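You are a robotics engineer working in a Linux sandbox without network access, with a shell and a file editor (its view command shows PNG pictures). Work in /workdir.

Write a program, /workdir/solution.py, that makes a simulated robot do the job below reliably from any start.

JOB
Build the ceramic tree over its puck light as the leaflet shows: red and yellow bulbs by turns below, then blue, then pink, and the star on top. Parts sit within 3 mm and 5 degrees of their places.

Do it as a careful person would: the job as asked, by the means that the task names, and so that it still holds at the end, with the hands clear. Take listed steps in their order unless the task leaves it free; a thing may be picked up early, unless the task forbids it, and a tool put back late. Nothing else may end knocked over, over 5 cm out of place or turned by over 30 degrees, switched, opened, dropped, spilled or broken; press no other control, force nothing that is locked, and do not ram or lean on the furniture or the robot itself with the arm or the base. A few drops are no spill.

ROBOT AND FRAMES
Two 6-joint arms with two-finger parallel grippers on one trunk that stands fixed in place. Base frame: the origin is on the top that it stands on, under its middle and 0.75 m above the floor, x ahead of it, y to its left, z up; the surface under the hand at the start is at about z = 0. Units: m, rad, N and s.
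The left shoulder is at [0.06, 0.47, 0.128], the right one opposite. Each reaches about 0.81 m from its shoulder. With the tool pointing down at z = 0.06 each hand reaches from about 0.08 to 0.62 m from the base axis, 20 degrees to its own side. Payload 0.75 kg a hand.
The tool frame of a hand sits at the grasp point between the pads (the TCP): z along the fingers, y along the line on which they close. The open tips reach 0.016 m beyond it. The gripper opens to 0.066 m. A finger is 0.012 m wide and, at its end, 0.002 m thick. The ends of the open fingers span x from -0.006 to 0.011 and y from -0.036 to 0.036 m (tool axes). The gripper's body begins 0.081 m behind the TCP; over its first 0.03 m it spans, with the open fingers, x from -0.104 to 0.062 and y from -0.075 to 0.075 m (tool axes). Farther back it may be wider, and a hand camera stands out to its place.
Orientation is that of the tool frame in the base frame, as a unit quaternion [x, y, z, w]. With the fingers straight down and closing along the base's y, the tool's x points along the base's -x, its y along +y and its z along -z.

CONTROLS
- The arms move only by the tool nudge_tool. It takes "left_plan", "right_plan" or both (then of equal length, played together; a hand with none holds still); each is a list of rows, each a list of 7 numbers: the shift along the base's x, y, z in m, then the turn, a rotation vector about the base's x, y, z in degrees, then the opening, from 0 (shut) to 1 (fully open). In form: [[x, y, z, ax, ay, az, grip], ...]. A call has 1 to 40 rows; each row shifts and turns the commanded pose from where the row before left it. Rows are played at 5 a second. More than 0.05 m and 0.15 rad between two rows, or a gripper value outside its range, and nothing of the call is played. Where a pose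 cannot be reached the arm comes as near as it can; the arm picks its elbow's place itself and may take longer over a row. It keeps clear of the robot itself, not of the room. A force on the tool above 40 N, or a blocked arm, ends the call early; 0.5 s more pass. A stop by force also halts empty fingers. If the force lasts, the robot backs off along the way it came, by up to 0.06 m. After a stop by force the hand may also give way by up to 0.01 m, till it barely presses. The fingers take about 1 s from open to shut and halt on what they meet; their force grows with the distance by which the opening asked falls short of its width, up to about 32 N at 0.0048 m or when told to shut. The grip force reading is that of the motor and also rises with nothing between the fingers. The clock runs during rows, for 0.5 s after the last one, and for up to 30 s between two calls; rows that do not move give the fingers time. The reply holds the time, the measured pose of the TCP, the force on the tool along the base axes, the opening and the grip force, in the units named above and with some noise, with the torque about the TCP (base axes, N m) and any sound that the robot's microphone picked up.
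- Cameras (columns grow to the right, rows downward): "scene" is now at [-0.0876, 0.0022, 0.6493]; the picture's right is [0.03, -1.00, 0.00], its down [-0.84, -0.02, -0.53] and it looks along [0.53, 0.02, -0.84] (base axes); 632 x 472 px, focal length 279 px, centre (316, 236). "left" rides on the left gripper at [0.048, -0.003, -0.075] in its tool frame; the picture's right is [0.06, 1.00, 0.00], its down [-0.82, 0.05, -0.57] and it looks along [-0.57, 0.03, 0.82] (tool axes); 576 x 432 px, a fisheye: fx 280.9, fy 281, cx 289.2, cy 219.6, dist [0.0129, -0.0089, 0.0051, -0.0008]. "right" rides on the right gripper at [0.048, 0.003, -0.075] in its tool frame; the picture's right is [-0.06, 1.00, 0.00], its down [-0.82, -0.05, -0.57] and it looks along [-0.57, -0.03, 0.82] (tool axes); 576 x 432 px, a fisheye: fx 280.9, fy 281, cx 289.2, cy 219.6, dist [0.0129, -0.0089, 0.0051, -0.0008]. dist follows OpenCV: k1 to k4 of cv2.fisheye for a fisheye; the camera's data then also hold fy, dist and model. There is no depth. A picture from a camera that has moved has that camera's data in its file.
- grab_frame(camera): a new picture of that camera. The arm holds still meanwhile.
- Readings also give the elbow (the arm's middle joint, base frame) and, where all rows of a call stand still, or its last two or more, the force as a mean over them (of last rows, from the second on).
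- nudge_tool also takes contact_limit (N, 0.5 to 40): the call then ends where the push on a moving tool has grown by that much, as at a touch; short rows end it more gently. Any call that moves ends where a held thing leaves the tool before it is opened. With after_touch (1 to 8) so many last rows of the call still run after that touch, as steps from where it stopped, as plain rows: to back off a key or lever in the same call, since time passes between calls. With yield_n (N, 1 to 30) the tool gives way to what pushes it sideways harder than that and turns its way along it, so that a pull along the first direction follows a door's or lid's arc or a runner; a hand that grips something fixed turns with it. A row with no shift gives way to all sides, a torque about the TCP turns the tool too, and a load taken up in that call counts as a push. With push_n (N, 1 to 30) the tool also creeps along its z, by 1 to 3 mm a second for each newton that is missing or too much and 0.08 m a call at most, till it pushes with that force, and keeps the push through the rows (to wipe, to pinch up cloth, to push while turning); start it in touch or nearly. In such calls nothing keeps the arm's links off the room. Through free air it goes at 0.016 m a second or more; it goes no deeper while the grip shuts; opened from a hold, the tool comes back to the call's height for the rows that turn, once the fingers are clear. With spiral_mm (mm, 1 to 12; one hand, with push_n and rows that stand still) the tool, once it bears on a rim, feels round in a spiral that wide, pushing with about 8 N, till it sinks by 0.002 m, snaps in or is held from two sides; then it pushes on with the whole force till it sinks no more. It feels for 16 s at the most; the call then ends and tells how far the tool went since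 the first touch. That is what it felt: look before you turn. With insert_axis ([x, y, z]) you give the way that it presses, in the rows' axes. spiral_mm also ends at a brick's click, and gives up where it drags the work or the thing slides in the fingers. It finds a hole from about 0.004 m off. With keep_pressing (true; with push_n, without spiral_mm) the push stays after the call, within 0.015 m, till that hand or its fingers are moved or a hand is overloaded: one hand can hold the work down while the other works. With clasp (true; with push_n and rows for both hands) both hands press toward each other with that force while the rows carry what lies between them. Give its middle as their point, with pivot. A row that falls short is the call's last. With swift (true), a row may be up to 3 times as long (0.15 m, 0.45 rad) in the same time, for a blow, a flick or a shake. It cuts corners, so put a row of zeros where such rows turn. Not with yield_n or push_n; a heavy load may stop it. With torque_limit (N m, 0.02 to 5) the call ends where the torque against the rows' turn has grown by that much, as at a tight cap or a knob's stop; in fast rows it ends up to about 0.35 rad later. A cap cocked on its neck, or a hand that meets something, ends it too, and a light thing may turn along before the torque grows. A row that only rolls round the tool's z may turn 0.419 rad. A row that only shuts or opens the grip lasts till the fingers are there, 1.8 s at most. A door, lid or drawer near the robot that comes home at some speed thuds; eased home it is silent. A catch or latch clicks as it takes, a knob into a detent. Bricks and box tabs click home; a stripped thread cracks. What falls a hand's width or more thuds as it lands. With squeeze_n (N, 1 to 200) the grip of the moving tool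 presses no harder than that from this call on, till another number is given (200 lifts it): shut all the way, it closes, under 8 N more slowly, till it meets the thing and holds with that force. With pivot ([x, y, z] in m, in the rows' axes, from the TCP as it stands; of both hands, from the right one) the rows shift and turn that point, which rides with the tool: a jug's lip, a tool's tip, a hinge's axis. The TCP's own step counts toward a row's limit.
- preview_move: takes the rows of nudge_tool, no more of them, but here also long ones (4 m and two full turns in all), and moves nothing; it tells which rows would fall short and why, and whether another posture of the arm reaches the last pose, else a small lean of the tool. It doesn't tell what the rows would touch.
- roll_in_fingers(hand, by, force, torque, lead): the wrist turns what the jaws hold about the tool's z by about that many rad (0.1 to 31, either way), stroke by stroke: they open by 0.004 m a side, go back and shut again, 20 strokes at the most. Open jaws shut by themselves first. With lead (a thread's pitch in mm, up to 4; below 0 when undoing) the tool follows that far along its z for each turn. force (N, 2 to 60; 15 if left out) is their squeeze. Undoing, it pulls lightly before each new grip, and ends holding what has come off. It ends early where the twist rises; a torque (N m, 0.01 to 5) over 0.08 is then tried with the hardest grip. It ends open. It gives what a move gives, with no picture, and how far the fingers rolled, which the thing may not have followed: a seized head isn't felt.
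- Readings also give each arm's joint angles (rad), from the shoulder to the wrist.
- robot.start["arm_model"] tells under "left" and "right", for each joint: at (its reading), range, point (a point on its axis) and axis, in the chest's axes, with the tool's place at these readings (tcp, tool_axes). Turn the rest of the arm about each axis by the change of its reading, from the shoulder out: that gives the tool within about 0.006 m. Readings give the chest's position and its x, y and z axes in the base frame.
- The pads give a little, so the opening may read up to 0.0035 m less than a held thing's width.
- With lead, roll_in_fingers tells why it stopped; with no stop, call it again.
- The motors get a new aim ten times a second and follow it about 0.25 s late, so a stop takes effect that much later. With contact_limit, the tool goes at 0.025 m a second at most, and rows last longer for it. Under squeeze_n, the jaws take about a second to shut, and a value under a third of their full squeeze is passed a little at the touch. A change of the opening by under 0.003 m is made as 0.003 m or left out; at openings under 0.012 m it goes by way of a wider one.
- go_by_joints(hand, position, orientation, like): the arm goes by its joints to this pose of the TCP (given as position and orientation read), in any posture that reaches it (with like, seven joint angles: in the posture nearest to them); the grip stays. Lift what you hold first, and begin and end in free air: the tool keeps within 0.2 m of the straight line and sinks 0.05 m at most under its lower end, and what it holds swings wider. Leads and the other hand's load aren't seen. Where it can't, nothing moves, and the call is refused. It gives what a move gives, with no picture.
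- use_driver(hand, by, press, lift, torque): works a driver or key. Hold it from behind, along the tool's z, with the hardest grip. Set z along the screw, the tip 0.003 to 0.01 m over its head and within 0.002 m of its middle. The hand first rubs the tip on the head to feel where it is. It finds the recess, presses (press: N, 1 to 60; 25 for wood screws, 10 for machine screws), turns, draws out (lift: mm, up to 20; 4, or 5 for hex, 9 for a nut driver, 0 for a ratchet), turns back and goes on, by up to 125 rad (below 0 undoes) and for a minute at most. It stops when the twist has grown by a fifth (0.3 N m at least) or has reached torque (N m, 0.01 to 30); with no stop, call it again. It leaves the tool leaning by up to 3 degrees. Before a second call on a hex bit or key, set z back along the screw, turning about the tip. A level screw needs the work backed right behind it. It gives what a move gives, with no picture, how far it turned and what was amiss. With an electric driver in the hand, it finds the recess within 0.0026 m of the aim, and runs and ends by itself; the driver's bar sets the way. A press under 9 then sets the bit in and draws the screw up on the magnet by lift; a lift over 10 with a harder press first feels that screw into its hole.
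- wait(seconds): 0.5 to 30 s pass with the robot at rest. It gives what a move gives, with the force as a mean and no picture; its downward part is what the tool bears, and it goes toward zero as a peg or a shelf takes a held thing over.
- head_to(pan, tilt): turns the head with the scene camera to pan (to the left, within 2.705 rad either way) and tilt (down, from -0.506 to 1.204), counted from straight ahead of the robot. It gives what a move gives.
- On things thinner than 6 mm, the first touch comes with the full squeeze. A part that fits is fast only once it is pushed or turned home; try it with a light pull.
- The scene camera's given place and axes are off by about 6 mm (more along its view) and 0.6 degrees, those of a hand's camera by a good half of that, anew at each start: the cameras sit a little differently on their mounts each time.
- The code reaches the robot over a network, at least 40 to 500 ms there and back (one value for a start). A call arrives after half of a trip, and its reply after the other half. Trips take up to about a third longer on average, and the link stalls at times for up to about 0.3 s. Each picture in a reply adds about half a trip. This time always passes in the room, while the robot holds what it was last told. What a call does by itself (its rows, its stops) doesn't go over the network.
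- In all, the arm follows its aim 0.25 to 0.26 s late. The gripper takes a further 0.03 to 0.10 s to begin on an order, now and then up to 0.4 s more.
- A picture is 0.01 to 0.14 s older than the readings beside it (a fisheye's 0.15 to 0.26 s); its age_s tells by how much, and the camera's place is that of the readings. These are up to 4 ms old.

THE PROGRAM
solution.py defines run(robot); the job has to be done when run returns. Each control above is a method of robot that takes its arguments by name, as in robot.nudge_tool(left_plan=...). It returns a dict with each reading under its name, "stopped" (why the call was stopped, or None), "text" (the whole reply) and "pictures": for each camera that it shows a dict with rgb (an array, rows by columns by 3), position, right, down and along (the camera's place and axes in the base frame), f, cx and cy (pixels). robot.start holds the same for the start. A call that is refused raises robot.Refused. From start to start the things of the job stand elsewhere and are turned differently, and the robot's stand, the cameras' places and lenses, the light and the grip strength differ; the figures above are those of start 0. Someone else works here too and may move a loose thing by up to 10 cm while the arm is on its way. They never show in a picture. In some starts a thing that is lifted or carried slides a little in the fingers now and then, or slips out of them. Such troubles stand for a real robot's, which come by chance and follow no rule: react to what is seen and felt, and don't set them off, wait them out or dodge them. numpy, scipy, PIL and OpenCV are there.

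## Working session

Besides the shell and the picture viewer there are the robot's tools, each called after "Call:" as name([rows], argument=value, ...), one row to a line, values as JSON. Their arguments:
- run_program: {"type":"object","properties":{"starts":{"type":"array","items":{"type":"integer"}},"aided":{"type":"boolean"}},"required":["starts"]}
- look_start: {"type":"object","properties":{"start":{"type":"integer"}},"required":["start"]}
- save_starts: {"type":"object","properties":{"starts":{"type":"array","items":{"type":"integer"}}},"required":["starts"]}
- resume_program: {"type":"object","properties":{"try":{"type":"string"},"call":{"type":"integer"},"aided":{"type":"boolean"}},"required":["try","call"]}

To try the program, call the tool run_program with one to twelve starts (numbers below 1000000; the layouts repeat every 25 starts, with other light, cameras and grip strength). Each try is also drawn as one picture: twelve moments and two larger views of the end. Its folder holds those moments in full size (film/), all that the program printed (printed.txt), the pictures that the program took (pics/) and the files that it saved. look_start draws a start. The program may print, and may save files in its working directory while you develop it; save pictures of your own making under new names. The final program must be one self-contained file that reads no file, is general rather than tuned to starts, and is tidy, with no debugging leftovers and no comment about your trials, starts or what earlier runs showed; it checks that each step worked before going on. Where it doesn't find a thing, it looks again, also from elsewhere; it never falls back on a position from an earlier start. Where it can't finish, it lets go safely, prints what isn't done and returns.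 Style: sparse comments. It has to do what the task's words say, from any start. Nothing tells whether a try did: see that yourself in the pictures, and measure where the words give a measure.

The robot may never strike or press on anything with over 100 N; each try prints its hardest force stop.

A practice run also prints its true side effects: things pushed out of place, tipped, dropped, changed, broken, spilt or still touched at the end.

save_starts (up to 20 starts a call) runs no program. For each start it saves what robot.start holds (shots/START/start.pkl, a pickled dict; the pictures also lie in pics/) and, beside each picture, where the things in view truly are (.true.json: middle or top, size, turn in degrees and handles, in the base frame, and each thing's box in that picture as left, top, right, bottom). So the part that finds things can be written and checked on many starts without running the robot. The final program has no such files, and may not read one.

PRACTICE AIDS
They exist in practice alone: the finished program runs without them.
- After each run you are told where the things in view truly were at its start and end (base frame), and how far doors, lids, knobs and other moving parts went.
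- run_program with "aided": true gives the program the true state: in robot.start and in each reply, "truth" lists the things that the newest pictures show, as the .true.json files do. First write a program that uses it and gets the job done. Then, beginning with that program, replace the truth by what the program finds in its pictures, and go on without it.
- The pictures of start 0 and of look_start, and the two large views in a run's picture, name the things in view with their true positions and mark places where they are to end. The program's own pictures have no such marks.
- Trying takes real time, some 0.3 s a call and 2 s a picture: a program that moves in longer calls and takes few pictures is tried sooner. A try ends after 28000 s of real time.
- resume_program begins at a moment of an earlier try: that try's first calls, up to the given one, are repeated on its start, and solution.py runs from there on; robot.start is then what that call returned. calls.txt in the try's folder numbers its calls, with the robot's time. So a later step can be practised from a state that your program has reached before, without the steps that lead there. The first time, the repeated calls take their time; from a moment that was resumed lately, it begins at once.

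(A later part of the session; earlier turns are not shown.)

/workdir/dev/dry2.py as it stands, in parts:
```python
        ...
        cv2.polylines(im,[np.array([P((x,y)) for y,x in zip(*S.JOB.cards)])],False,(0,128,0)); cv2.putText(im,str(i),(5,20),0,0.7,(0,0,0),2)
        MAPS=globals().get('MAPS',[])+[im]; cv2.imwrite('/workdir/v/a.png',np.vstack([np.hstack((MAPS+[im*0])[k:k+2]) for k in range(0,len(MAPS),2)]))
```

```bash
cd /workdir; grep -nE "#|\"\"\"" solution.py | grep -viE "^\S+# ---" | grep -iE "start|trial|run |earlier|debug|todo|try " ; grep -nE "open\(|pickle|print\(|import " solution.py; python3 -m pyflakes solution.py 2>&1 | head; cat src/d_parts.py | sed -n 1,220p
```

```text
6:import itertools
7:import re
8:from contextlib import suppress
9:from functools import cached_property, partial
11:import cv2
12:import numpy as np
13:from scipy import ndimage
14:from scipy.spatial.transform import Rotation
2381:                print('Trouble: %s.' % trouble)
2392:        print('The tree is built.')
2394:        print('Gave up: %s. Not done: %s.' % (reason, ', '.join(name for name, _ in steps if name)))
python3.13: No module named pyflakes


# ---------------------------------------------------------------- the parts

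STAR_CORNERS = np.array([[0, -r * np.sin(k * np.pi / 5), r * np.cos(k * np.pi / 5)]
                         for k, r in enumerate([20.2, 8.5] * 5)]) * MM
STAR_CENTRE = 0.034 * UP


def star_parts():
    kites = [np.vstack([STAR_CORNERS[[k - 1, k, k + 1]], 0 * UP]) + STAR_CENTRE for k in range(0, 10, 2)]
    stem = lathe([(5.2, 10), (5.2, 26)], 12)
    return [np.vstack([kite + [0.0036, 0, 0], kite - [0.0036, 0, 0]]) for kite in kites] + [stem]


PEG = 0.010
PEG_PART = lathe([(2.2, 0), (2.2, 10)], 12)
RACK_TOP = 0.0175
RACK_HALF = np.array([0.059, 0.103])
RACK_HOLES = np.array([[0.042 * i, 0.042 * j, RACK_TOP] for i in range(-1, 2) for j in range(-2, 3)])
COLLAR = [lathe([(28, 35.3), (28, 49), (24.6, 52)], 48)]
COLLAR_TOP = np.array([[0, 0, 0.052]])
BASE_SEAT = 0.035
SOCKET_TOP = 0.0022
PAD = np.array([0.002, 0, 0.0105])
SPIN = 12 * DEG
PLAY = 0.016


def block(T, radius, top, half=(0, 0)):
    """An obstacle: a rounded box that stands on the table."""
    return [T[0, 3], T[1, 3], yaw_of(T), *half, radius, top]


class Thing:
    """Something whose pose is first only rough, and later measured or estimated as a Body.

    Its frame has z along its axis and the origin at its lower end. It is on the table, in a hand or in the tree.
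    """
    symmetry, spins, sag, lying, socket, leans = 1.5 * SPIN, np.arange(20) * 1.5 * SPIN, 0.0, False, None, (0,)
    pitches = {0: 0, 10: 0.4, 20: 1.0, -15: 1.4, 28: 2.0, 35: 3.0, -28: 3.0, 45: 5.0}

    def __init__(self, name, holes=None):
        self.name, self.holes = name, holes
        self.put(None)

    @property
    def T(self):
        return self.rough if self.body is None else self.body.T

    @property
    def place(self):
        return self.T[:3, 3]

    def put(self, T, sure=False, where='table'):
        self.rough, self.body, self.sure, self.where = T, None, sure, where

    def blocks(self):
        slack = 0 if self.sure else 0.012
        return [block(self.T, r * MM + slack, self.place[2] + z * MM) for r, z in self.steps]

    @property
    def points(self):
        return lathe([(self.steps[0][0], 0)] + self.steps, 16)

    @property
    def hulls(self):
        return [Thing.points.fget(self)]

    @property
    def middle(self):
        return apply(self.T, self.steps[-1][1] * MM / 2 * UP)

    def span(self, grasp):
        return self.width

    def grasp(self, spin, pitch, edge=0.0):
        """The tool's pose in the thing's frame; edge moves the hold toward the camera's side of the pads."""
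        T = tool_pose((0, 0, 0), spin, pitch * DEG)
        return shifted(T, self.grip_height * UP - T[:3, :3] @ (PAD + [edge, 0, 0]))

    def grasps(self):
        """Cost and the tool's poses, for each pitch of the hand."""
        return [(cost, [self.grasp(spin, pitch) for spin in self.spins]) for pitch, cost in self.pitches.items()]


class Base(Thing):
    steps = [(66, 15), (62, 24), (55, 31), (48, 36), (28, 52)]


class Puck(Thing):
    steps = [(18.3, 30), (12, 35)]
    lens = [lathe([(12.05, 29.7), (10.3, 33)], 36)]
    width, grip_height, squeeze, entry, sag = 0.0366, 0.026, 15, 0.017, 0.007


class Rack(Thing):
    steps = [(59, 17.5)]

    def blocks(self):
        return [block(self.T, 0.001 if self.sure else 0.012, RACK_TOP, RACK_HALF)]

    def covers(self, p, margin=0.0):
        return (np.abs(apply(inv(self.T), p)[:2]) < RACK_HALF + margin).all()


class Tier(Thing):
    squeeze, entry, spins = 28, 0.017, np.arange(30) * SPIN

    def __init__(self, name, colours, ring, hole_height, foot, top, shoulder, neck, height):
        self.sockets = circle(ring * MM, hole_height * MM, len(colours))
        super().__init__(name, self.sockets)
        self.colours, self.symmetry, self.twists = colours, 2 * np.pi / len(colours), 0
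        self.radius, self.shoulder, self.width = foot * MM, shoulder * MM, 2 * neck * MM
        self.grip_height, self.sag = self.shoulder + 0.010, 0.42 * self.radius
        self.steps = [(foot + (top - foot) * k / 8, shoulder * (k + 1) / 9) for k in range(9)] + [(neck, height)]

    def seat(self, k):
        """The pose of a bulb or the star in the socket k."""
        return self.T @ frame(self.holes[k] + (SOCKET_TOP - PEG) * UP)

    def blocks(self):
        if not self.sure:
            return super().blocks() + [block(self.T, norm(self.sockets[0, :2]) + 0.02, self.place[2] + 0.016)]
        return super().blocks() + [block(frame(p), 0.0095, p[2] + SOCKET_TOP) for p in apply(self.T, self.sockets)]

    @property
    def hulls(self):
        return [lathe([(self.radius / MM, 0), self.steps[-2]], 16),
                lathe([(self.width / 2 / MM, 0), self.steps[-1]], 12)]

    @property
    def points(self):
        return np.vstack([circle(self.radius, 0, 24)] + [p * [1, 1, 0] + circle(0.0095, 0, 6) for p in self.sockets])


class Ornament(Thing):
    """A bulb or the star. It stands on its peg, or lies with its x axis down."""
    squeeze, entry, leans = 10, PEG, (0, 4, -4, 8, -8)

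    @property
    def lying(self):
        return self.T[2, 2] < 0.5

    @property
    def middle(self):
        return apply(self.T, self.centre * UP)

    def span(self, grasp):
        return self.size[np.abs(grasp[:3, 1]).argmax()]

    def laid(self, place, yaw):
        """Its pose on its side, with its middle over a place and its tip toward yaw."""
        R = rot([0, 0, yaw]) @ rot([0, np.pi / 2, 0])
        return frame(place + self.width / 2 * UP - self.centre * R[:, 2], R)

    def side_grasp(self, yaw, pitch, height):
        """A grasp of it as it lies, raised until the fingertips just clear what it lies on."""
        T = tool_pose((0, 0, 0), yaw * DEG, pitch * DEG)
        T = shifted(T, -T[:3, :3] @ PAD)
        T = shifted(T, max(0.001 - self.width / 2 - apply(T, FINGER)[:, 2].min(), 0) * UP)
        return shifted(frame(R=rot([0, -np.pi / 2, 0])) @ T, height * UP)

    def grasps(self):
        if not self.lying:
            return super().grasps()
        pitches = {48: 0, 42: 0.7, 53: 1.0, 36: 2.0}
        return [(cost, [self.side_grasp(180, pitch, self.waist)]) for pitch, cost in pitches.items()]

    def flat_grasps(self):
        """Grasps for carrying it on its side: across it, from end to end, or askew, so that the fingers turn it."""
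        ways = [(0, 0, self.waist), (180, 0, self.waist), (90, 4, self.size[2] / 2), (270, 4, self.size[2] / 2)]
        ways += [(yaw + skew, abs(skew) / 8, self.waist) for yaw in (0, 180) for skew in (-30, -15, 15, 30)]
        return sorted([(abs(pitch) / 20 + cost, [self.side_grasp(yaw, pitch, height)])
                       for yaw, cost, height in ways for pitch in (0, 20, -20, 35, -35)], key=lambda t: t[0])

    def blocks(self):
        if not self.sure:
            return [block(frame(self.middle), self.size[1] / 2 + 0.012, self.size[2] + 0.01)]
        if not self.lying:
            return self.standing_blocks()
        along = upright(apply(self.T, self.size[2] / 2 * UP), np.arctan2(self.T[1, 2], self.T[0, 2]))
        return [block(along, self.size[1] / 2, self.place[2] + 0.0062, ((self.size[2] - self.size[1]) / 2, 0))]


class Bulb(Ornament):
    steps = [(2.2, 10), (6.1, 12), (6.1, 24)]
    parts = hulls = [lathe([(4.8, 10), (6.1, 11.3), (6.1, 24), (4.7, 29), (2.8, 33), (0.9, 36.5)]), PEG_PART]
    size, width, least_quality = (0.0122, 0.0122, 0.0365), 0.0122, 0.55
    centre, grip_height, waist = 0.021, 0.020, 0.020

    def __init__(self, colour):
        super().__init__(colour + ' bulb')
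        self.colour = colour

    def grasps(self):
        """Besides the usual ones, grasps with the corners of the fingertips, for a bulb close to the robot."""
        kinds = () if self.lying else ((5, -20, 3, 0), (6, -32, 3, 2), (8, -32, 7, 2), (9, -45, 7, 3))
        return super().grasps() + [
            (cost, [shifted(self.grasp(spin, pitch, edge * MM), -lower * MM * UP) for spin in np.arange(45) * 8 * DEG])
            for cost, pitch, edge, lower in kinds]

    def standing_blocks(self):
        return [block(self.T, 0.0062, self.place[2] + 0.029), block(self.T, 0.004, self.place[2] + 0.037)]


class Star(Ornament):
    colour, symmetry, spins = 'yellow', np.pi, (np.pi / 2, -np.pi / 2)
    parts = hulls = star_parts() + [PEG_PART]
    size, width, least_quality = (0.0073, 0.0382, 0.054), 0.0073, 0.42
    centre, grip_height, waist = 0.031, 0.037, 0.040

    @property
    def points(self):
        return np.vstack(self.parts[:5] + [PEG_PART[::3]])

    def standing_blocks(self):
        return [block(self.T, 0.005, self.place[2] + 0.054, (0, 0.016))]
```

Call:
run_program(starts=[150,151,152,153,154,155,156,157,158,159,160,161], aided=false)

```text
start 150: the program ran to its end; ended at 877 s after 486 calls; force stops 0; side effects: none; picture: runs/039_start150/film.png
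truly, at the start (base frame, m): puck light middle [0.191, -0.08, 0.018], turned 66.0 degrees; large tree tier middle [0.265, 0.294, 0.038], turned -111.0 degrees; red peg bulb middle [0.155, -0.265, 0.019], turned -27.0 degrees; yellow peg bulb middle [0.265, -0.369, 0.026], turned -90.0 degrees; red peg bulb middle [0.223, -0.201, 0.026], turned -90.0 degrees; yellow peg bulb middle [0.425, -0.279, 0.019], turned 86.0 degrees; red peg bulb middle [0.265, -0.243, 0.026], turned -90.0 degrees; yellow peg bulb middle [0.267, -0.148, 0.019], turned 176.0 degrees; medium tree tier middle [0.42, 0.092, 0.034], turned -82.0 degrees; blue peg bulb middle [0.223, -0.243, 0.026], turned -90.0 degrees; blue peg bulb middle [0.265, -0.327, 0.026], turned -90.0 degrees; blue peg bulb middle [0.487, -0.291, 0.019], turned -43.0 degrees; blue peg bulb middle [0.265, -0.201, 0.026], turned -90.0 degrees; blue peg bulb middle [0.313, -0.458, 0.019], turned 1.0 degrees; small tree tier middle [0.457, -0.14, 0.034], turned 8.0 degrees; pink peg bulb middle [0.402, -0.234, 0.019], turned 164.0 degrees
truly, at the end (base frame, m): large tree tier middle [0.311, -0.05, 0.074], turned -148.0 degrees; red peg bulb middle [0.273, -0.121, 0.059], turned -46.0 degrees; yellow peg bulb middle [0.232, -0.053, 0.059], turned -89.0 degrees; red peg bulb middle [0.39, -0.047, 0.059], turned -141.0 degrees; yellow peg bulb middle [0.353, -0.118, 0.059], turned 174.0 degrees; red peg bulb middle [0.269, 0.017, 0.059], turned 165.0 degrees; yellow peg bulb middle [0.349, 0.021, 0.059], turned 160.0 degrees; medium tree tier middle [0.316, -0.049, 0.126], turned -88.0 degrees; blue peg bulb middle [0.367, -0.049, 0.115], turned -143.0 degrees; blue peg bulb middle [0.264, -0.018, 0.115], turned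 -178.0 degrees; blue peg bulb middle [0.329, -0.103, 0.115], turned 10.0 degrees; blue peg bulb middle [0.327, 0.005, 0.115], turned -71.0 degrees; blue peg bulb middle [0.266, -0.084, 0.115], turned 39.0 degrees; small tree tier middle [0.307, -0.044, 0.174], turned 33.0 degrees; pink peg bulb middle [0.347, -0.048, 0.163], turned -48.0 degrees; pink peg bulb middle [0.295, -0.082, 0.163], turned -88.0 degrees
The tree is built.

start 151: the program ran to its end; ended at 940 s after 503 calls; force stops 0; side effects: none; picture: runs/039_start151/film.png
truly, at the start (base frame, m): puck light middle [0.172, -0.01, 0.018], turned 140.0 degrees; large tree tier middle [0.241, 0.259, 0.038], turned 1.0 degrees; red peg bulb middle [0.145, -0.275, 0.019], turned -40.0 degrees; yellow peg bulb middle [0.392, -0.29, 0.019], turned -11.0 degrees; red peg bulb middle [0.223, -0.201, 0.026], turned -90.0 degrees; yellow peg bulb middle [0.27, -0.15, 0.019], turned 104.0 degrees; red peg bulb middle [0.265, -0.243, 0.026], turned -90.0 degrees; yellow peg bulb middle [0.302, -0.152, 0.019], turned 130.0 degrees; medium tree tier middle [0.429, 0.087, 0.034], turned -81.0 degrees; blue peg bulb middle [0.223, -0.243, 0.026], turned -90.0 degrees; blue peg bulb middle [0.265, -0.327, 0.026], turned -90.0 degrees; blue peg bulb middle [0.307, -0.327, 0.026], turned -90.0 degrees; blue peg bulb middle [0.265, -0.201, 0.026], turned -90.0 degrees; blue peg bulb middle [0.055, -0.259, 0.019], turned -145.0 degrees; small tree tier middle [0.457, -0.075, 0.034], turned 168.0 degrees; pink peg bulb middle [0.307, -0.243, 0.026], turned -90.0 degrees
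truly, at the end (base frame, m): large tree tier middle [0.31, -0.05, 0.074], turned -28.0 degrees; red peg bulb middle [0.272, -0.12, 0.059], turned -49.0 degrees; yellow peg bulb middle [0.23, -0.053, 0.059], turned -29.0 degrees; red peg bulb middle [0.389, -0.047, 0.059], turned -141.0 degrees; yellow peg bulb middle [0.352, -0.118, 0.059], turned 140.0 degrees; red peg bulb middle [0.268, 0.018, 0.059], turned 179.0 degrees; yellow peg bulb middle [0.348, 0.02, 0.059], turned 59.0 degrees; medium tree tier middle [0.315, -0.05, 0.126], turned -89.0 degrees; blue peg bulb middle [0.367, -0.049, 0.115], turned -143.0 degrees; blue peg bulb middle [0.329, -0.103, 0.115], turned -34.0 degrees; blue peg bulb middle [0.264, -0.017, 0.115], turned 144.0 degrees; blue peg bulb middle [0.326, 0.004, 0.115], turned -72.0 degrees; blue peg bulb middle [0.265, -0.084, 0.115], turned 162.0 degrees; small tree tier middle [0.307, -0.055, 0.174], turned 151.0 degrees; pink peg bulb middle [0.347, -0.048, 0.163], turned 53.0 degrees; pink peg bulb middle [0.293, -0.081, 0.163], turned -89.0 degrees
Trouble: the puck light is not where it was.
The tree is built.

start 152: the program ran to its end; ended at 904 s after 547 calls; force stops 0; side effects: none; picture: runs/039_start152/film.png
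truly, at the start (base frame, m): puck light middle [0.212, 0.064, 0.018], turned 48.0 degrees; large tree tier middle [0.394, 0.352, 0.038], turned 15.0 degrees; red peg bulb middle [0.139, -0.33, 0.019], turned 173.0 degrees; yellow peg bulb middle [0.178, -0.324, 0.019], turned -30.0 degrees; red peg bulb middle [0.158, -0.155, 0.019], turned 48.0 degrees; yellow peg bulb middle [0.307, -0.285, 0.026], turned -90.0 degrees; red peg bulb middle [0.265, -0.243, 0.026], turned -90.0 degrees; yellow peg bulb middle [0.4, -0.171, 0.019], turned 147.0 degrees; medium tree tier middle [0.416, 0.129, 0.034], turned 2.0 degrees; blue peg bulb middle [0.211, -0.104, 0.019], turned 72.0 degrees; blue peg bulb middle [0.265, -0.327, 0.026], turned -90.0 degrees; blue peg bulb middle [0.307, -0.327, 0.026], turned -90.0 degrees; blue peg bulb middle [0.265, -0.201, 0.026], turned -90.0 degrees; blue peg bulb middle [0.171, -0.4, 0.019], turned -55.0 degrees; small tree tier middle [0.453, -0.057, 0.034], turned 127.0 degrees; pink peg bulb middle [0.357, -0.231, 0.019], turned -26.0 degrees
truly, at the end (base frame, m): large tree tier middle [0.31, -0.051, 0.074], turned -30.0 degrees; red peg bulb middle [0.27, -0.12, 0.059], turned 173.0 degrees; yellow peg bulb middle [0.231, -0.051, 0.059], turned -69.0 degrees; red peg bulb middle [0.389, -0.051, 0.059], turned -23.0 degrees; yellow peg bulb middle [0.349, -0.12, 0.059], turned -2.0 degrees; red peg bulb middle [0.27, 0.018, 0.059], turned 163.0 degrees; yellow peg bulb middle [0.35, 0.017, 0.059], turned 164.0 degrees; medium tree tier middle [0.311, -0.045, 0.126], turned -17.0 degrees; blue peg bulb middle [0.326, 0.004, 0.115], turned 73.0 degrees; blue peg bulb middle [0.328, -0.103, 0.115], turned -35.0 degrees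; blue peg bulb middle [0.264, -0.018, 0.115], turned 144.0 degrees; blue peg bulb middle [0.367, -0.049, 0.115], turned -141.0 degrees; blue peg bulb middle [0.264, -0.084, 0.115], turned -38.0 degrees; small tree tier middle [0.306, -0.056, 0.174], turned 150.0 degrees; pink peg bulb middle [0.347, -0.049, 0.163], turned 118.0 degrees; pink peg bulb middle [0.291, -0.081, 0.163], turned 29.0 degrees
The tree is built.

start 153: the program ran to its end; ended at 984 s after 588 calls; force stops 0; side effects: none; picture: runs/039_start153/film.png
truly, at the start (base frame, m): puck light middle [0.099, -0.125, 0.018], turned -13.0 degrees; large tree tier middle [0.211, 0.165, 0.038], turned -90.0 degrees; red peg bulb middle [0.17, -0.324, 0.006], turned -82.0 degrees; yellow peg bulb middle [0.316, -0.443, 0.019], turned 88.0 degrees; red peg bulb middle [0.223, -0.149, 0.019], turned -161.0 degrees; yellow peg bulb middle [0.423, -0.229, 0.019], turned -26.0 degrees; red peg bulb middle [0.265, -0.243, 0.026], turned -90.0 degrees; yellow peg bulb middle [0.421, -0.05, 0.019], turned 180.0 degrees; medium tree tier middle [0.41, 0.152, 0.034], turned -130.0 degrees; blue peg bulb middle [0.129, -0.216, 0.019], turned 13.0 degrees; blue peg bulb middle [0.265, -0.327, 0.026], turned -90.0 degrees; blue peg bulb middle [0.439, -0.306, 0.019], turned 161.0 degrees; blue peg bulb middle [0.265, -0.201, 0.026], turned -90.0 degrees; blue peg bulb middle [0.142, -0.329, 0.019], turned 52.0 degrees; small tree tier middle [0.463, -0.141, 0.034], turned 72.0 degrees; pink peg bulb middle [0.374, -0.143, 0.019], turned 164.0 degrees
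truly, at the end (base frame, m): large tree tier middle [0.311, -0.05, 0.074], turned -90.0 degrees; red peg bulb middle [0.271, -0.119, 0.059], turned 164.0 degrees; yellow peg bulb middle [0.232, -0.05, 0.059], turned 87.0 degrees; red peg bulb middle [0.391, -0.05, 0.059], turned 144.0 degrees; yellow peg bulb middle [0.351, -0.118, 0.059], turned 63.0 degrees; red peg bulb middle [0.272, 0.019, 0.059], turned 163.0 degrees; yellow peg bulb middle [0.351, 0.019, 0.059], turned -127.0 degrees; medium tree tier middle [0.313, -0.054, 0.126], turned -162.0 degrees; blue peg bulb middle [0.368, -0.049, 0.115], turned -46.0 degrees; blue peg bulb middle [0.265, -0.015, 0.115], turned 13.0 degrees; blue peg bulb middle [0.328, -0.102, 0.115], turned -111.0 degrees; blue peg bulb middle [0.328, 0.004, 0.115], turned -70.0 degrees; blue peg bulb middle [0.266, -0.082, 0.115], turned 19.0 degrees; small tree tier middle [0.307, -0.043, 0.174], turned 30.0 degrees; pink peg bulb middle [0.293, -0.081, 0.163], turned 98.0 degrees; pink peg bulb middle [0.293, -0.018, 0.163], turned 163.0 degrees
Trouble: the right arm was stopped: stopped in row 4 (right hand): the held thing left the tool; the commanded pose is now the measured one.
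Trouble: the right arm was stopped: stopped in row 3 (right hand): the held thing left the tool; the commanded pose is now the measured one.
The tree is built.

start 154: the program ran to its end; ended at 1014 s after 606 calls; force stops 0; side effects: none; picture: runs/039_start154/film.png
truly, at the start (base frame, m): puck light middle [0.084, -0.027, 0.018], turned 31.0 degrees; large tree tier middle [0.28, 0.343, 0.038], turned 113.0 degrees; red peg bulb middle [0.079, -0.262, 0.019], turned -88.0 degrees; yellow peg bulb middle [0.265, -0.369, 0.026], turned -90.0 degrees; red peg bulb middle [0.183, -0.077, 0.019], turned 153.0 degrees; yellow peg bulb middle [0.401, -0.284, 0.019], turned -124.0 degrees; red peg bulb middle [0.265, -0.243, 0.026], turned -90.0 degrees; yellow peg bulb middle [0.333, -0.141, 0.019], turned -59.0 degrees; medium tree tier middle [0.301, 0.132, 0.034], turned -64.0 degrees; blue peg bulb middle [0.079, -0.127, 0.019], turned 176.0 degrees; blue peg bulb middle [0.265, -0.327, 0.026], turned -90.0 degrees; blue peg bulb middle [0.47, -0.26, 0.019], turned 146.0 degrees; blue peg bulb middle [0.239, -0.163, 0.019], turned -106.0 degrees; blue peg bulb middle [0.171, -0.387, 0.006], turned -51.0 degrees; small tree tier middle [0.438, -0.11, 0.034], turned -77.0 degrees; pink peg bulb middle [0.307, -0.243, 0.026], turned -90.0 degrees
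truly, at the end (base frame, m): large tree tier middle [0.31, -0.049, 0.074], turned 91.0 degrees; red peg bulb middle [0.271, -0.118, 0.059], turned -122.0 degrees; yellow peg bulb middle [0.231, -0.05, 0.059], turned -90.0 degrees; red peg bulb middle [0.39, -0.048, 0.059], turned 82.0 degrees; yellow peg bulb middle [0.35, -0.117, 0.059], turned -13.0 degrees; red peg bulb middle [0.27, 0.02, 0.059], turned 163.0 degrees; yellow peg bulb middle [0.349, 0.021, 0.059], turned -94.0 degrees; medium tree tier middle [0.316, -0.048, 0.126], turned -91.0 degrees; blue peg bulb middle [0.367, -0.049, 0.115], turned 84.0 degrees; blue peg bulb middle [0.264, -0.081, 0.115], turned -105.0 degrees; blue peg bulb middle [0.266, -0.015, 0.115], turned 94.0 degrees; blue peg bulb middle [0.328, 0.005, 0.115], turned -124.0 degrees; blue peg bulb middle [0.327, -0.102, 0.115], turned -58.0 degrees; small tree tier middle [0.318, -0.048, 0.174], turned -91.0 degrees; pink peg bulb middle [0.347, -0.049, 0.163], turned 54.0 degrees; pink peg bulb middle [0.292, -0.08, 0.163], turned -89.0 degrees
The tree is built.

start 155: the program ran to its end; ended at 915 s after 521 calls; force stops 0; side effects: none; picture: runs/039_start155/film.png
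truly, at the start (base frame, m): puck light middle [0.204, -0.033, 0.018], turned -6.0 degrees; large tree tier middle [0.217, 0.191, 0.038], turned 156.0 degrees; red peg bulb middle [0.273, -0.327, 0.026], turned -90.0 degrees; yellow peg bulb middle [0.315, -0.369, 0.026], turned -90.0 degrees; red peg bulb middle [0.271, -0.151, 0.019], turned 105.0 degrees; yellow peg bulb middle [0.357, -0.285, 0.026], turned -90.0 degrees; red peg bulb middle [0.315, -0.243, 0.026], turned -90.0 degrees; yellow peg bulb middle [0.357, -0.201, 0.026], turned -90.0 degrees; medium tree tier middle [0.42, 0.179, 0.034], turned -75.0 degrees; blue peg bulb middle [0.108, -0.255, 0.019], turned -153.0 degrees; blue peg bulb middle [0.315, -0.327, 0.026], turned -90.0 degrees; blue peg bulb middle [0.464, -0.267, 0.019], turned 61.0 degrees; blue peg bulb middle [0.315, -0.201, 0.026], turned -90.0 degrees; blue peg bulb middle [0.197, -0.42, 0.019], turned -35.0 degrees; small tree tier middle [0.481, -0.37, 0.034], turned 111.0 degrees; pink peg bulb middle [0.357, -0.243, 0.026], turned -90.0 degrees
truly, at the end (base frame, m): large tree tier middle [0.36, -0.05, 0.074], turned 149.0 degrees; red peg bulb middle [0.319, -0.118, 0.059], turned -74.0 degrees; yellow peg bulb middle [0.281, -0.048, 0.059], turned -90.0 degrees; red peg bulb middle [0.44, -0.051, 0.059], turned 48.0 degrees; yellow peg bulb middle [0.399, -0.119, 0.059], turned -20.0 degrees; red peg bulb middle [0.322, 0.02, 0.059], turned 162.0 degrees; yellow peg bulb middle [0.401, 0.018, 0.059], turned -21.0 degrees; medium tree tier middle [0.366, -0.049, 0.126], turned -90.0 degrees; blue peg bulb middle [0.377, -0.102, 0.115], turned -118.0 degrees; blue peg bulb middle [0.315, -0.016, 0.115], turned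 -176.0 degrees; blue peg bulb middle [0.416, -0.049, 0.115], turned 25.0 degrees; blue peg bulb middle [0.377, 0.005, 0.115], turned -69.0 degrees; blue peg bulb middle [0.314, -0.082, 0.115], turned -13.0 degrees; small tree tier middle [0.357, -0.055, 0.174], turned 150.0 degrees; pink peg bulb middle [0.342, -0.081, 0.163], turned -72.0 degrees; pink peg bulb middle [0.396, -0.049, 0.163], turned 98.0 degrees
The tree is built.

start 156: the program ran to its end; ended at 938 s after 497 calls; force stops 0; side effects: none; picture: runs/039_start156/film.png
truly, at the start (base frame, m): puck light middle [0.147, -0.118, 0.018], turned -170.0 degrees; large tree tier middle [0.245, 0.144, 0.038], turned 0.0 degrees; red peg bulb middle [0.223, -0.327, 0.026], turned -90.0 degrees; yellow peg bulb middle [0.289, -0.45, 0.019], turned -158.0 degrees; red peg bulb middle [0.286, -0.144, 0.019], turned -130.0 degrees; yellow peg bulb middle [0.426, -0.293, 0.019], turned -140.0 degrees; red peg bulb middle [0.265, -0.243, 0.026], turned -90.0 degrees; yellow peg bulb middle [0.357, -0.167, 0.019], turned 173.0 degrees; medium tree tier middle [0.418, 0.113, 0.034], turned -73.0 degrees; blue peg bulb middle [0.141, -0.261, 0.019], turned -27.0 degrees; blue peg bulb middle [0.265, -0.327, 0.026], turned -90.0 degrees; blue peg bulb middle [0.307, -0.327, 0.026], turned -90.0 degrees; blue peg bulb middle [0.265, -0.201, 0.026], turned -90.0 degrees; blue peg bulb middle [0.223, -0.369, 0.026], turned -90.0 degrees; small tree tier middle [0.448, -0.166, 0.034], turned -47.0 degrees; pink peg bulb middle [0.357, -0.263, 0.006], turned 88.0 degrees
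truly, at the end (base frame, m): large tree tier middle [0.31, -0.05, 0.074], turned -31.0 degrees; red peg bulb middle [0.27, -0.118, 0.059], turned -76.0 degrees; yellow peg bulb middle [0.231, -0.049, 0.059], turned -160.0 degrees; red peg bulb middle [0.39, -0.052, 0.059], turned 156.0 degrees; yellow peg bulb middle [0.349, -0.12, 0.059], turned -34.0 degrees; red peg bulb middle [0.272, 0.019, 0.059], turned 162.0 degrees; yellow peg bulb middle [0.351, 0.018, 0.059], turned 172.0 degrees; medium tree tier middle [0.316, -0.05, 0.126], turned -91.0 degrees; blue peg bulb middle [0.368, -0.051, 0.115], turned 76.0 degrees; blue peg bulb middle [0.328, -0.104, 0.115], turned -37.0 degrees; blue peg bulb middle [0.266, -0.016, 0.115], turned 142.0 degrees; blue peg bulb middle [0.329, 0.003, 0.115], turned -69.0 degrees; blue peg bulb middle [0.265, -0.083, 0.115], turned -93.0 degrees; small tree tier middle [0.308, -0.044, 0.174], turned 29.0 degrees; pink peg bulb middle [0.293, -0.082, 0.163], turned 159.0 degrees; pink peg bulb middle [0.293, -0.018, 0.163], turned 172.0 degrees
The tree is built.

start 157: the program ran to its end; ended at 917 s after 614 calls; force stops 0; side effects: none; picture: runs/039_start157/film.png
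truly, at the start (base frame, m): puck light middle [0.164, -0.099, 0.018], turned 7.0 degrees; large tree tier middle [0.181, 0.17, 0.038], turned -125.0 degrees; red peg bulb middle [0.155, -0.317, 0.019], turned 174.0 degrees; yellow peg bulb middle [0.265, -0.369, 0.026], turned -90.0 degrees; red peg bulb middle [0.093, -0.097, 0.019], turned 142.0 degrees; yellow peg bulb middle [0.426, -0.272, 0.019], turned 77.0 degrees; red peg bulb middle [0.265, -0.243, 0.026], turned -90.0 degrees; yellow peg bulb middle [0.336, -0.175, 0.006], turned 89.0 degrees; medium tree tier middle [0.405, 0.202, 0.034], turned 74.0 degrees; blue peg bulb middle [0.139, -0.209, 0.019], turned -94.0 degrees; blue peg bulb middle [0.265, -0.327, 0.026], turned -90.0 degrees; blue peg bulb middle [0.419, -0.334, 0.019], turned 137.0 degrees; blue peg bulb middle [0.265, -0.201, 0.026], turned -90.0 degrees; blue peg bulb middle [0.123, -0.362, 0.006], turned -4.0 degrees; small tree tier middle [0.455, -0.075, 0.034], turned -78.0 degrees; pink peg bulb middle [0.307, -0.243, 0.026], turned -90.0 degrees
truly, at the end (base frame, m): large tree tier middle [0.311, -0.05, 0.074], turned -90.0 degrees; red peg bulb middle [0.391, -0.05, 0.059], turned 119.0 degrees; yellow peg bulb middle [0.35, -0.119, 0.059], turned 36.0 degrees; red peg bulb middle [0.271, -0.118, 0.059], turned 104.0 degrees; yellow peg bulb middle [0.351, 0.019, 0.059], turned 96.0 degrees; red peg bulb middle [0.272, 0.019, 0.059], turned 162.0 degrees; yellow peg bulb middle [0.231, -0.05, 0.059], turned 128.0 degrees; medium tree tier middle [0.308, -0.047, 0.126], turned 54.0 degrees; blue peg bulb middle [0.368, -0.05, 0.115], turned -166.0 degrees; blue peg bulb middle [0.329, -0.103, 0.115], turned -35.0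 degrees; blue peg bulb middle [0.266, -0.082, 0.115], turned 154.0 degrees; blue peg bulb middle [0.33, 0.004, 0.115], turned -71.0 degrees; blue peg bulb middle [0.267, -0.017, 0.115], turned -50.0 degrees; small tree tier middle [0.319, -0.049, 0.174], turned -89.0 degrees; pink peg bulb middle [0.294, -0.018, 0.163], turned 163.0 degrees; pink peg bulb middle [0.295, -0.081, 0.163], turned -144.0 degrees
The tree is built.

start 158: the program ran to its end; ended at 1002 s after 576 calls; force stops 0; side effects: none; picture: runs/039_start158/film.png
truly, at the start (base frame, m): puck light middle [0.221, 0.101, 0.018], turned -61.0 degrees; large tree tier middle [0.356, 0.321, 0.038], turned 95.0 degrees; red peg bulb middle [0.137, -0.259, 0.019], turned -10.0 degrees; yellow peg bulb middle [0.308, -0.435, 0.019], turned -15.0 degrees; red peg bulb middle [0.203, -0.135, 0.019], turned -112.0 degrees; yellow peg bulb middle [0.351, -0.317, 0.019], turned 22.0 degrees; red peg bulb middle [0.265, -0.243, 0.026], turned -90.0 degrees; yellow peg bulb middle [0.304, -0.143, 0.019], turned 115.0 degrees; medium tree tier middle [0.365, 0.129, 0.034], turned -84.0 degrees; blue peg bulb middle [0.167, -0.171, 0.019], turned -109.0 degrees; blue peg bulb middle [0.265, -0.327, 0.026], turned -90.0 degrees; blue peg bulb middle [0.307, -0.327, 0.026], turned -90.0 degrees; blue peg bulb middle [0.356, -0.156, 0.019], turned 35.0 degrees; blue peg bulb middle [0.067, -0.235, 0.019], turned -44.0 degrees; small tree tier middle [0.42, -0.251, 0.034], turned 100.0 degrees; pink peg bulb middle [0.337, -0.207, 0.019], turned -156.0 degrees
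truly, at the end (base frame, m): large tree tier middle [0.31, -0.049, 0.074], turned 29.0 degrees; red peg bulb middle [0.269, -0.118, 0.059], turned -26.0 degrees; yellow peg bulb middle [0.231, -0.047, 0.059], turned 2.0 degrees; red peg bulb middle [0.389, -0.051, 0.059], turned 176.0 degrees; yellow peg bulb middle [0.348, -0.118, 0.059], turned 143.0 degrees; red peg bulb middle [0.271, 0.021, 0.059], turned -16.0 degrees; yellow peg bulb middle [0.351, 0.019, 0.059], turned 78.0 degrees; medium tree tier middle [0.315, -0.049, 0.126], turned -89.0 degrees; blue peg bulb middle [0.366, -0.049, 0.115], turned 170.0 degrees; blue peg bulb middle [0.328, -0.102, 0.115], turned -31.0 degrees; blue peg bulb middle [0.264, -0.016, 0.115], turned 145.0 degrees; blue peg bulb middle [0.326, 0.004, 0.115], turned 38.0 degrees; blue peg bulb middle [0.265, -0.083, 0.115], turned -97.0 degrees; small tree tier middle [0.306, -0.056, 0.174], turned 151.0 degrees; pink peg bulb middle [0.345, -0.049, 0.163], turned -154.0 degrees; pink peg bulb middle [0.291, -0.081, 0.163], turned 46.0 degrees
The tree is built.

start 159: the program ran to its end; ended at 864 s after 550 calls; force stops 0; side effects: none; picture: runs/039_start159/film.png
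truly, at the start (base frame, m): puck light middle [0.186, -0.008, 0.018], turned 96.0 degrees; large tree tier middle [0.248, 0.252, 0.038], turned 82.0 degrees; red peg bulb middle [0.223, -0.327, 0.026], turned -90.0 degrees; yellow peg bulb middle [0.289, -0.438, 0.019], turned 73.0 degrees; red peg bulb middle [0.139, -0.134, 0.019], turned -75.0 degrees; yellow peg bulb middle [0.379, -0.211, 0.019], turned 136.0 degrees; red peg bulb middle [0.265, -0.243, 0.026], turned -90.0 degrees; yellow peg bulb middle [0.344, -0.166, 0.019], turned 24.0 degrees; medium tree tier middle [0.44, 0.086, 0.034], turned -75.0 degrees; blue peg bulb middle [0.223, -0.243, 0.026], turned -90.0 degrees; blue peg bulb middle [0.265, -0.327, 0.026], turned -90.0 degrees; blue peg bulb middle [0.394, -0.392, 0.019], turned 137.0 degrees; blue peg bulb middle [0.265, -0.201, 0.026], turned -90.0 degrees; blue peg bulb middle [0.12, -0.347, 0.006], turned 163.0 degrees; small tree tier middle [-0.003, -0.293, 0.034], turned 138.0 degrees; pink peg bulb middle [0.422, -0.237, 0.019], turned -54.0 degrees
truly, at the end (base frame, m): large tree tier middle [0.31, -0.049, 0.074], turned 89.0 degrees; red peg bulb middle [0.269, -0.118, 0.059], turned -77.0 degrees; yellow peg bulb middle [0.231, -0.048, 0.059], turned 74.0 degrees; red peg bulb middle [0.39, -0.05, 0.059], turned -132.0 degrees; yellow peg bulb middle [0.349, -0.118, 0.059], turned -132.0 degrees; red peg bulb middle [0.271, 0.02, 0.059], turned 164.0 degrees; yellow peg bulb middle [0.351, 0.019, 0.059], turned 23.0 degrees; medium tree tier middle [0.316, -0.05, 0.126], turned -92.0 degrees; blue peg bulb middle [0.367, -0.052, 0.115], turned -145.0 degrees; blue peg bulb middle [0.326, -0.104, 0.115], turned -37.0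 degrees; blue peg bulb middle [0.264, -0.081, 0.115], turned 154.0 degrees; blue peg bulb middle [0.33, 0.004, 0.115], turned -73.0 degrees; blue peg bulb middle [0.266, -0.015, 0.115], turned 68.0 degrees; small tree tier middle [0.307, -0.042, 0.174], turned 28.0 degrees; pink peg bulb middle [0.293, -0.016, 0.163], turned -133.0 degrees; pink peg bulb middle [0.291, -0.08, 0.163], turned -91.0 degrees
The tree is built.

start 160: the program ran to its end; ended at 810 s after 499 calls; force stops 0; side effects: none; picture: runs/039_start160/film.png
truly, at the start (base frame, m): puck light middle [0.294, 0.122, 0.018], turned -149.0 degrees; large tree tier middle [0.26, 0.329, 0.038], turned 122.0 degrees; red peg bulb middle [0.223, -0.327, 0.026], turned -90.0 degrees; yellow peg bulb middle [0.408, -0.381, 0.019], turned 157.0 degrees; red peg bulb middle [0.157, -0.15, 0.019], turned 5.0 degrees; yellow peg bulb middle [0.307, -0.285, 0.026], turned -90.0 degrees; red peg bulb middle [0.265, -0.243, 0.026], turned -90.0 degrees; yellow peg bulb middle [0.3, -0.159, 0.019], turned 177.0 degrees; medium tree tier middle [0.401, 0.096, 0.034], turned -90.0 degrees; blue peg bulb middle [0.158, -0.247, 0.019], turned 97.0 degrees; blue peg bulb middle [0.265, -0.327, 0.026], turned -90.0 degrees; blue peg bulb middle [0.307, -0.327, 0.026], turned -90.0 degrees; blue peg bulb middle [0.265, -0.201, 0.026], turned -90.0 degrees; blue peg bulb middle [0.302, -0.428, 0.019], turned -38.0 degrees; small tree tier middle [0.184, -0.034, 0.034], turned -178.0 degrees; pink peg bulb middle [0.307, -0.243, 0.026], turned -90.0 degrees
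truly, at the end (base frame, m): large tree tier middle [0.311, -0.05, 0.074], turned 91.0 degrees; red peg bulb middle [0.273, -0.119, 0.059], turned -74.0 degrees; yellow peg bulb middle [0.232, -0.051, 0.059], turned 139.0 degrees; red peg bulb middle [0.39, -0.048, 0.059], turned -68.0 degrees; yellow peg bulb middle [0.352, -0.117, 0.059], turned -2.0 degrees; red peg bulb middle [0.27, 0.018, 0.059], turned -180.0 degrees; yellow peg bulb middle [0.349, 0.02, 0.059], turned 140.0 degrees; medium tree tier middle [0.317, -0.049, 0.126], turned -88.0 degrees; blue peg bulb middle [0.368, -0.046, 0.115], turned 25.0 degrees; blue peg bulb middle [0.331, -0.102, 0.115], turned -33.0 degrees; blue peg bulb middle [0.265, -0.017, 0.115], turned 146.0 degrees; blue peg bulb middle [0.326, 0.005, 0.115], turned -69.0 degrees; blue peg bulb middle [0.267, -0.084, 0.115], turned -56.0 degrees; small tree tier middle [0.308, -0.054, 0.174], turned 153.0 degrees; pink peg bulb middle [0.348, -0.046, 0.163], turned 56.0 degrees; pink peg bulb middle [0.292, -0.018, 0.163], turned 111.0 degrees
The tree is built.

start 161: the program ran to its end; ended at 961 s after 581 calls; force stops 0; side effects: none; picture: runs/039_start161/film.png
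truly, at the start (base frame, m): puck light middle [0.144, -0.062, 0.018], turned -128.0 degrees; large tree tier middle [0.183, 0.278, 0.038], turned 102.0 degrees; red peg bulb middle [0.173, -0.327, 0.026], turned -90.0 degrees; yellow peg bulb middle [0.068, -0.294, 0.019], turned 49.0 degrees; red peg bulb middle [0.095, -0.233, 0.019], turned 141.0 degrees; yellow peg bulb middle [0.295, -0.283, 0.019], turned -130.0 degrees; red peg bulb middle [0.215, -0.243, 0.026], turned -90.0 degrees; yellow peg bulb middle [0.257, -0.201, 0.026], turned -90.0 degrees; medium tree tier middle [0.39, 0.086, 0.034], turned -75.0 degrees; blue peg bulb middle [0.173, -0.243, 0.026], turned -90.0 degrees; blue peg bulb middle [0.215, -0.327, 0.026], turned -90.0 degrees; blue peg bulb middle [0.355, -0.316, 0.019], turned 2.0 degrees; blue peg bulb middle [0.325, -0.138, 0.019], turned -52.0 degrees; blue peg bulb middle [0.173, -0.369, 0.026], turned -90.0 degrees; small tree tier middle [0.409, -0.223, 0.034], turned 140.0 degrees; pink peg bulb middle [0.307, -0.244, 0.019], turned -140.0 degrees
truly, at the end (base frame, m): large tree tier middle [0.26, -0.051, 0.074], turned 91.0 degrees; red peg bulb middle [0.221, -0.12, 0.059], turned -87.0 degrees; yellow peg bulb middle [0.181, -0.052, 0.059], turned -41.0 degrees; red peg bulb middle [0.34, -0.05, 0.059], turned 71.0 degrees; yellow peg bulb middle [0.301, -0.119, 0.059], turned -26.0 degrees; red peg bulb middle [0.22, 0.018, 0.059], turned -15.0 degrees; yellow peg bulb middle [0.299, 0.018, 0.059], turned 112.0 degrees; medium tree tier middle [0.266, -0.051, 0.126], turned -89.0 degrees; blue peg bulb middle [0.317, -0.05, 0.115], turned -142.0 degrees; blue peg bulb middle [0.279, -0.105, 0.115], turned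 -34.0 degrees; blue peg bulb middle [0.215, -0.019, 0.115], turned -50.0 degrees; blue peg bulb middle [0.277, 0.003, 0.115], turned -140.0 degrees; blue peg bulb middle [0.216, -0.085, 0.115], turned -89.0 degrees; small tree tier middle [0.257, -0.058, 0.174], turned 150.0 degrees; pink peg bulb middle [0.242, -0.02, 0.163], turned 132.0 degrees; pink peg bulb middle [0.242, -0.083, 0.163], turned -87.0 degrees
Trouble: the medium tier has been moved.
The tree is built.
```

View /workdir/runs/039_start150/film.png

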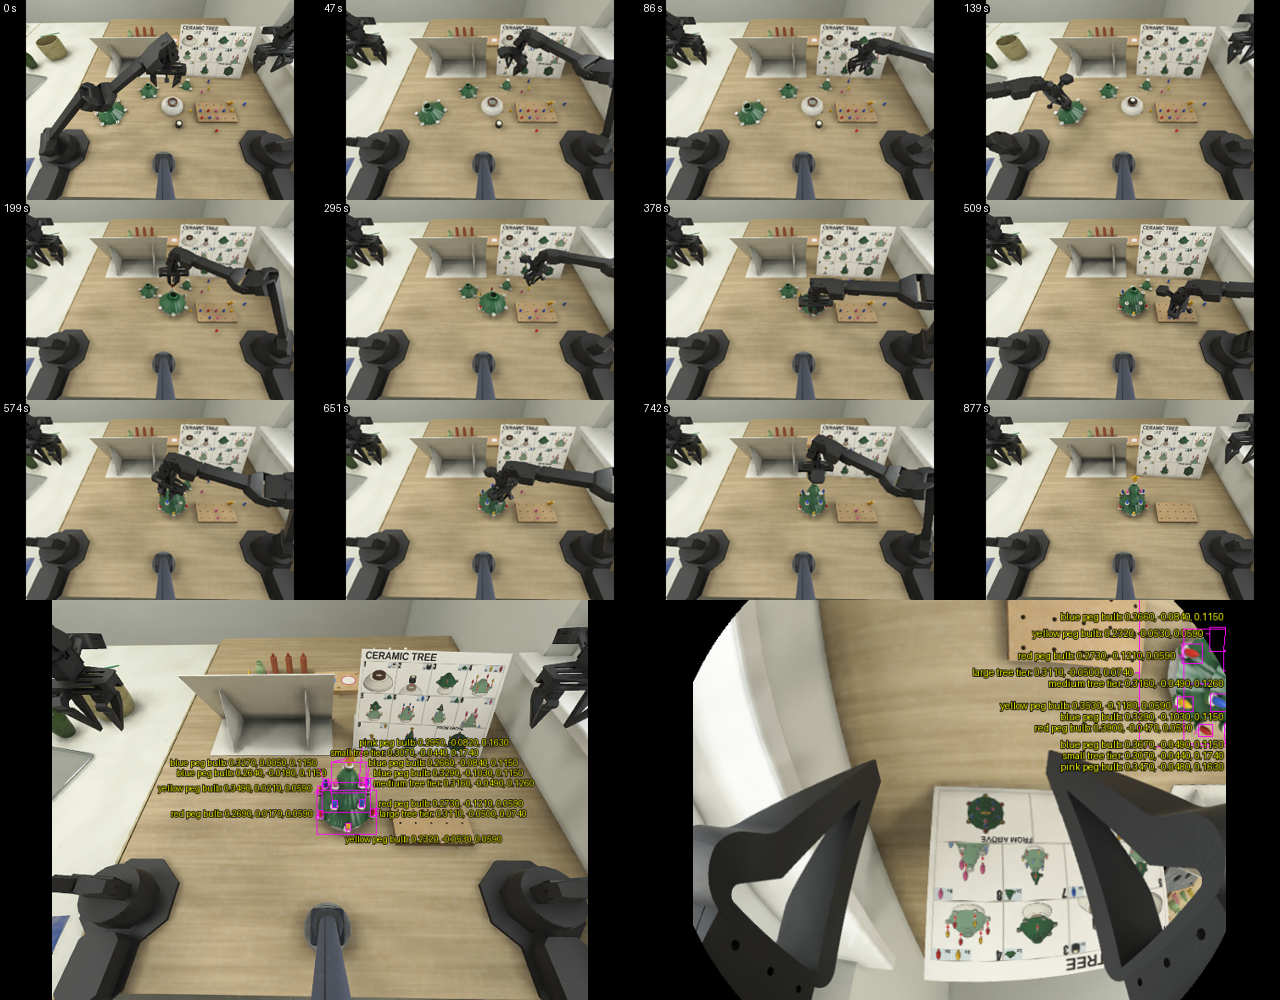

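```bash
cd /workdir; ls runs/039_start150 runs/039_start150/film; cat runs/039_start153/printed.txt; cat mont.py | head -30
```

```text
runs/039_start150:
calls.txt
film
film.png
pics
printed.txt
solution.py

runs/039_start150/film:
00_0s.png
01_47s.png
02_86s.png
03_139s.png
04_199s.png
05_295s.png
06_378s.png
07_509s.png
08_574s.png
09_651s.png
10_742s.png
11_877s.png
Trouble: the right arm was stopped: stopped in row 4 (right hand): the held thing left the tool; the commanded pose is now the measured one.
Trouble: the right arm was stopped: stopped in row 3 (right hand): the held thing left the tool; the commanded pose is now the measured one.
The tree is built.
import sys,cv2,numpy as np
# mont.py out cols scale [rot] files...
a=sys.argv; out=a[1]; cols=int(a[2]); s=float(a[3]); fs=a[4:]
rot=fs[0]=='rot'
if rot: fs=fs[1:]
ims=[]
for f in fs:
    im=cv2.imread(f)
    if rot: im=im[::-1,::-1].copy()
    im=cv2.resize(im,(int(576*s),int(432*s)),interpolation=cv2.INTER_CUBIC if s>1 else cv2.INTER_AREA)
    cv2.putText(im,f.split('/')[-1][:-4],(3,14),0,0.5,(0,255,255),1); ims.append(im)
while len(ims)%cols: ims.append(ims[0]*0)
cv2.imwrite(out,np.vstack([np.hstack(ims[i:i+cols]) for i in range(0,len(ims),cols)]))
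```

```bash
cd /workdir; cat > dev/ends.py <<'EOF'
import sys,glob,cv2,numpy as np
run=sys.argv[1]; tiles=[]
for d in sorted(glob.glob('/workdir/runs/%s_start*'%run)):
    pics=sorted(p for p in glob.glob(d+'/pics/*right.png'))
    a=cv2.imread(pics[-1])[::-1,::-1][60:380,128:448]
    f=cv2.imread(sorted(glob.glob(d+'/film/*.png'))[-1])
    h,w=f.shape[:2]
    b=cv2.resize(f[int(h*.3):int(h*.3)+150,int(w*.58)-60:int(w*.58)+45],(224,320),interpolation=cv2.INTER_CUBIC)
    t=np.hstack([a,b]).copy(); cv2.putText(t,d[-3:],(3,18),0,0.6,(0,255,255),2); tiles.append(t)
while len(tiles)%3: tiles.append(tiles[0]*0)
cv2.imwrite('/workdir/v/a.png',np.vstack([np.hstack(tiles[i:i+3]) for i in range(0,len(tiles),3)]))
EOF
python3 dev/ends.py 039; ls runs/039_start150/pics | tail -5
```

```text
526_right.png
529_right.json
529_right.png
531_right.json
531_right.png
```

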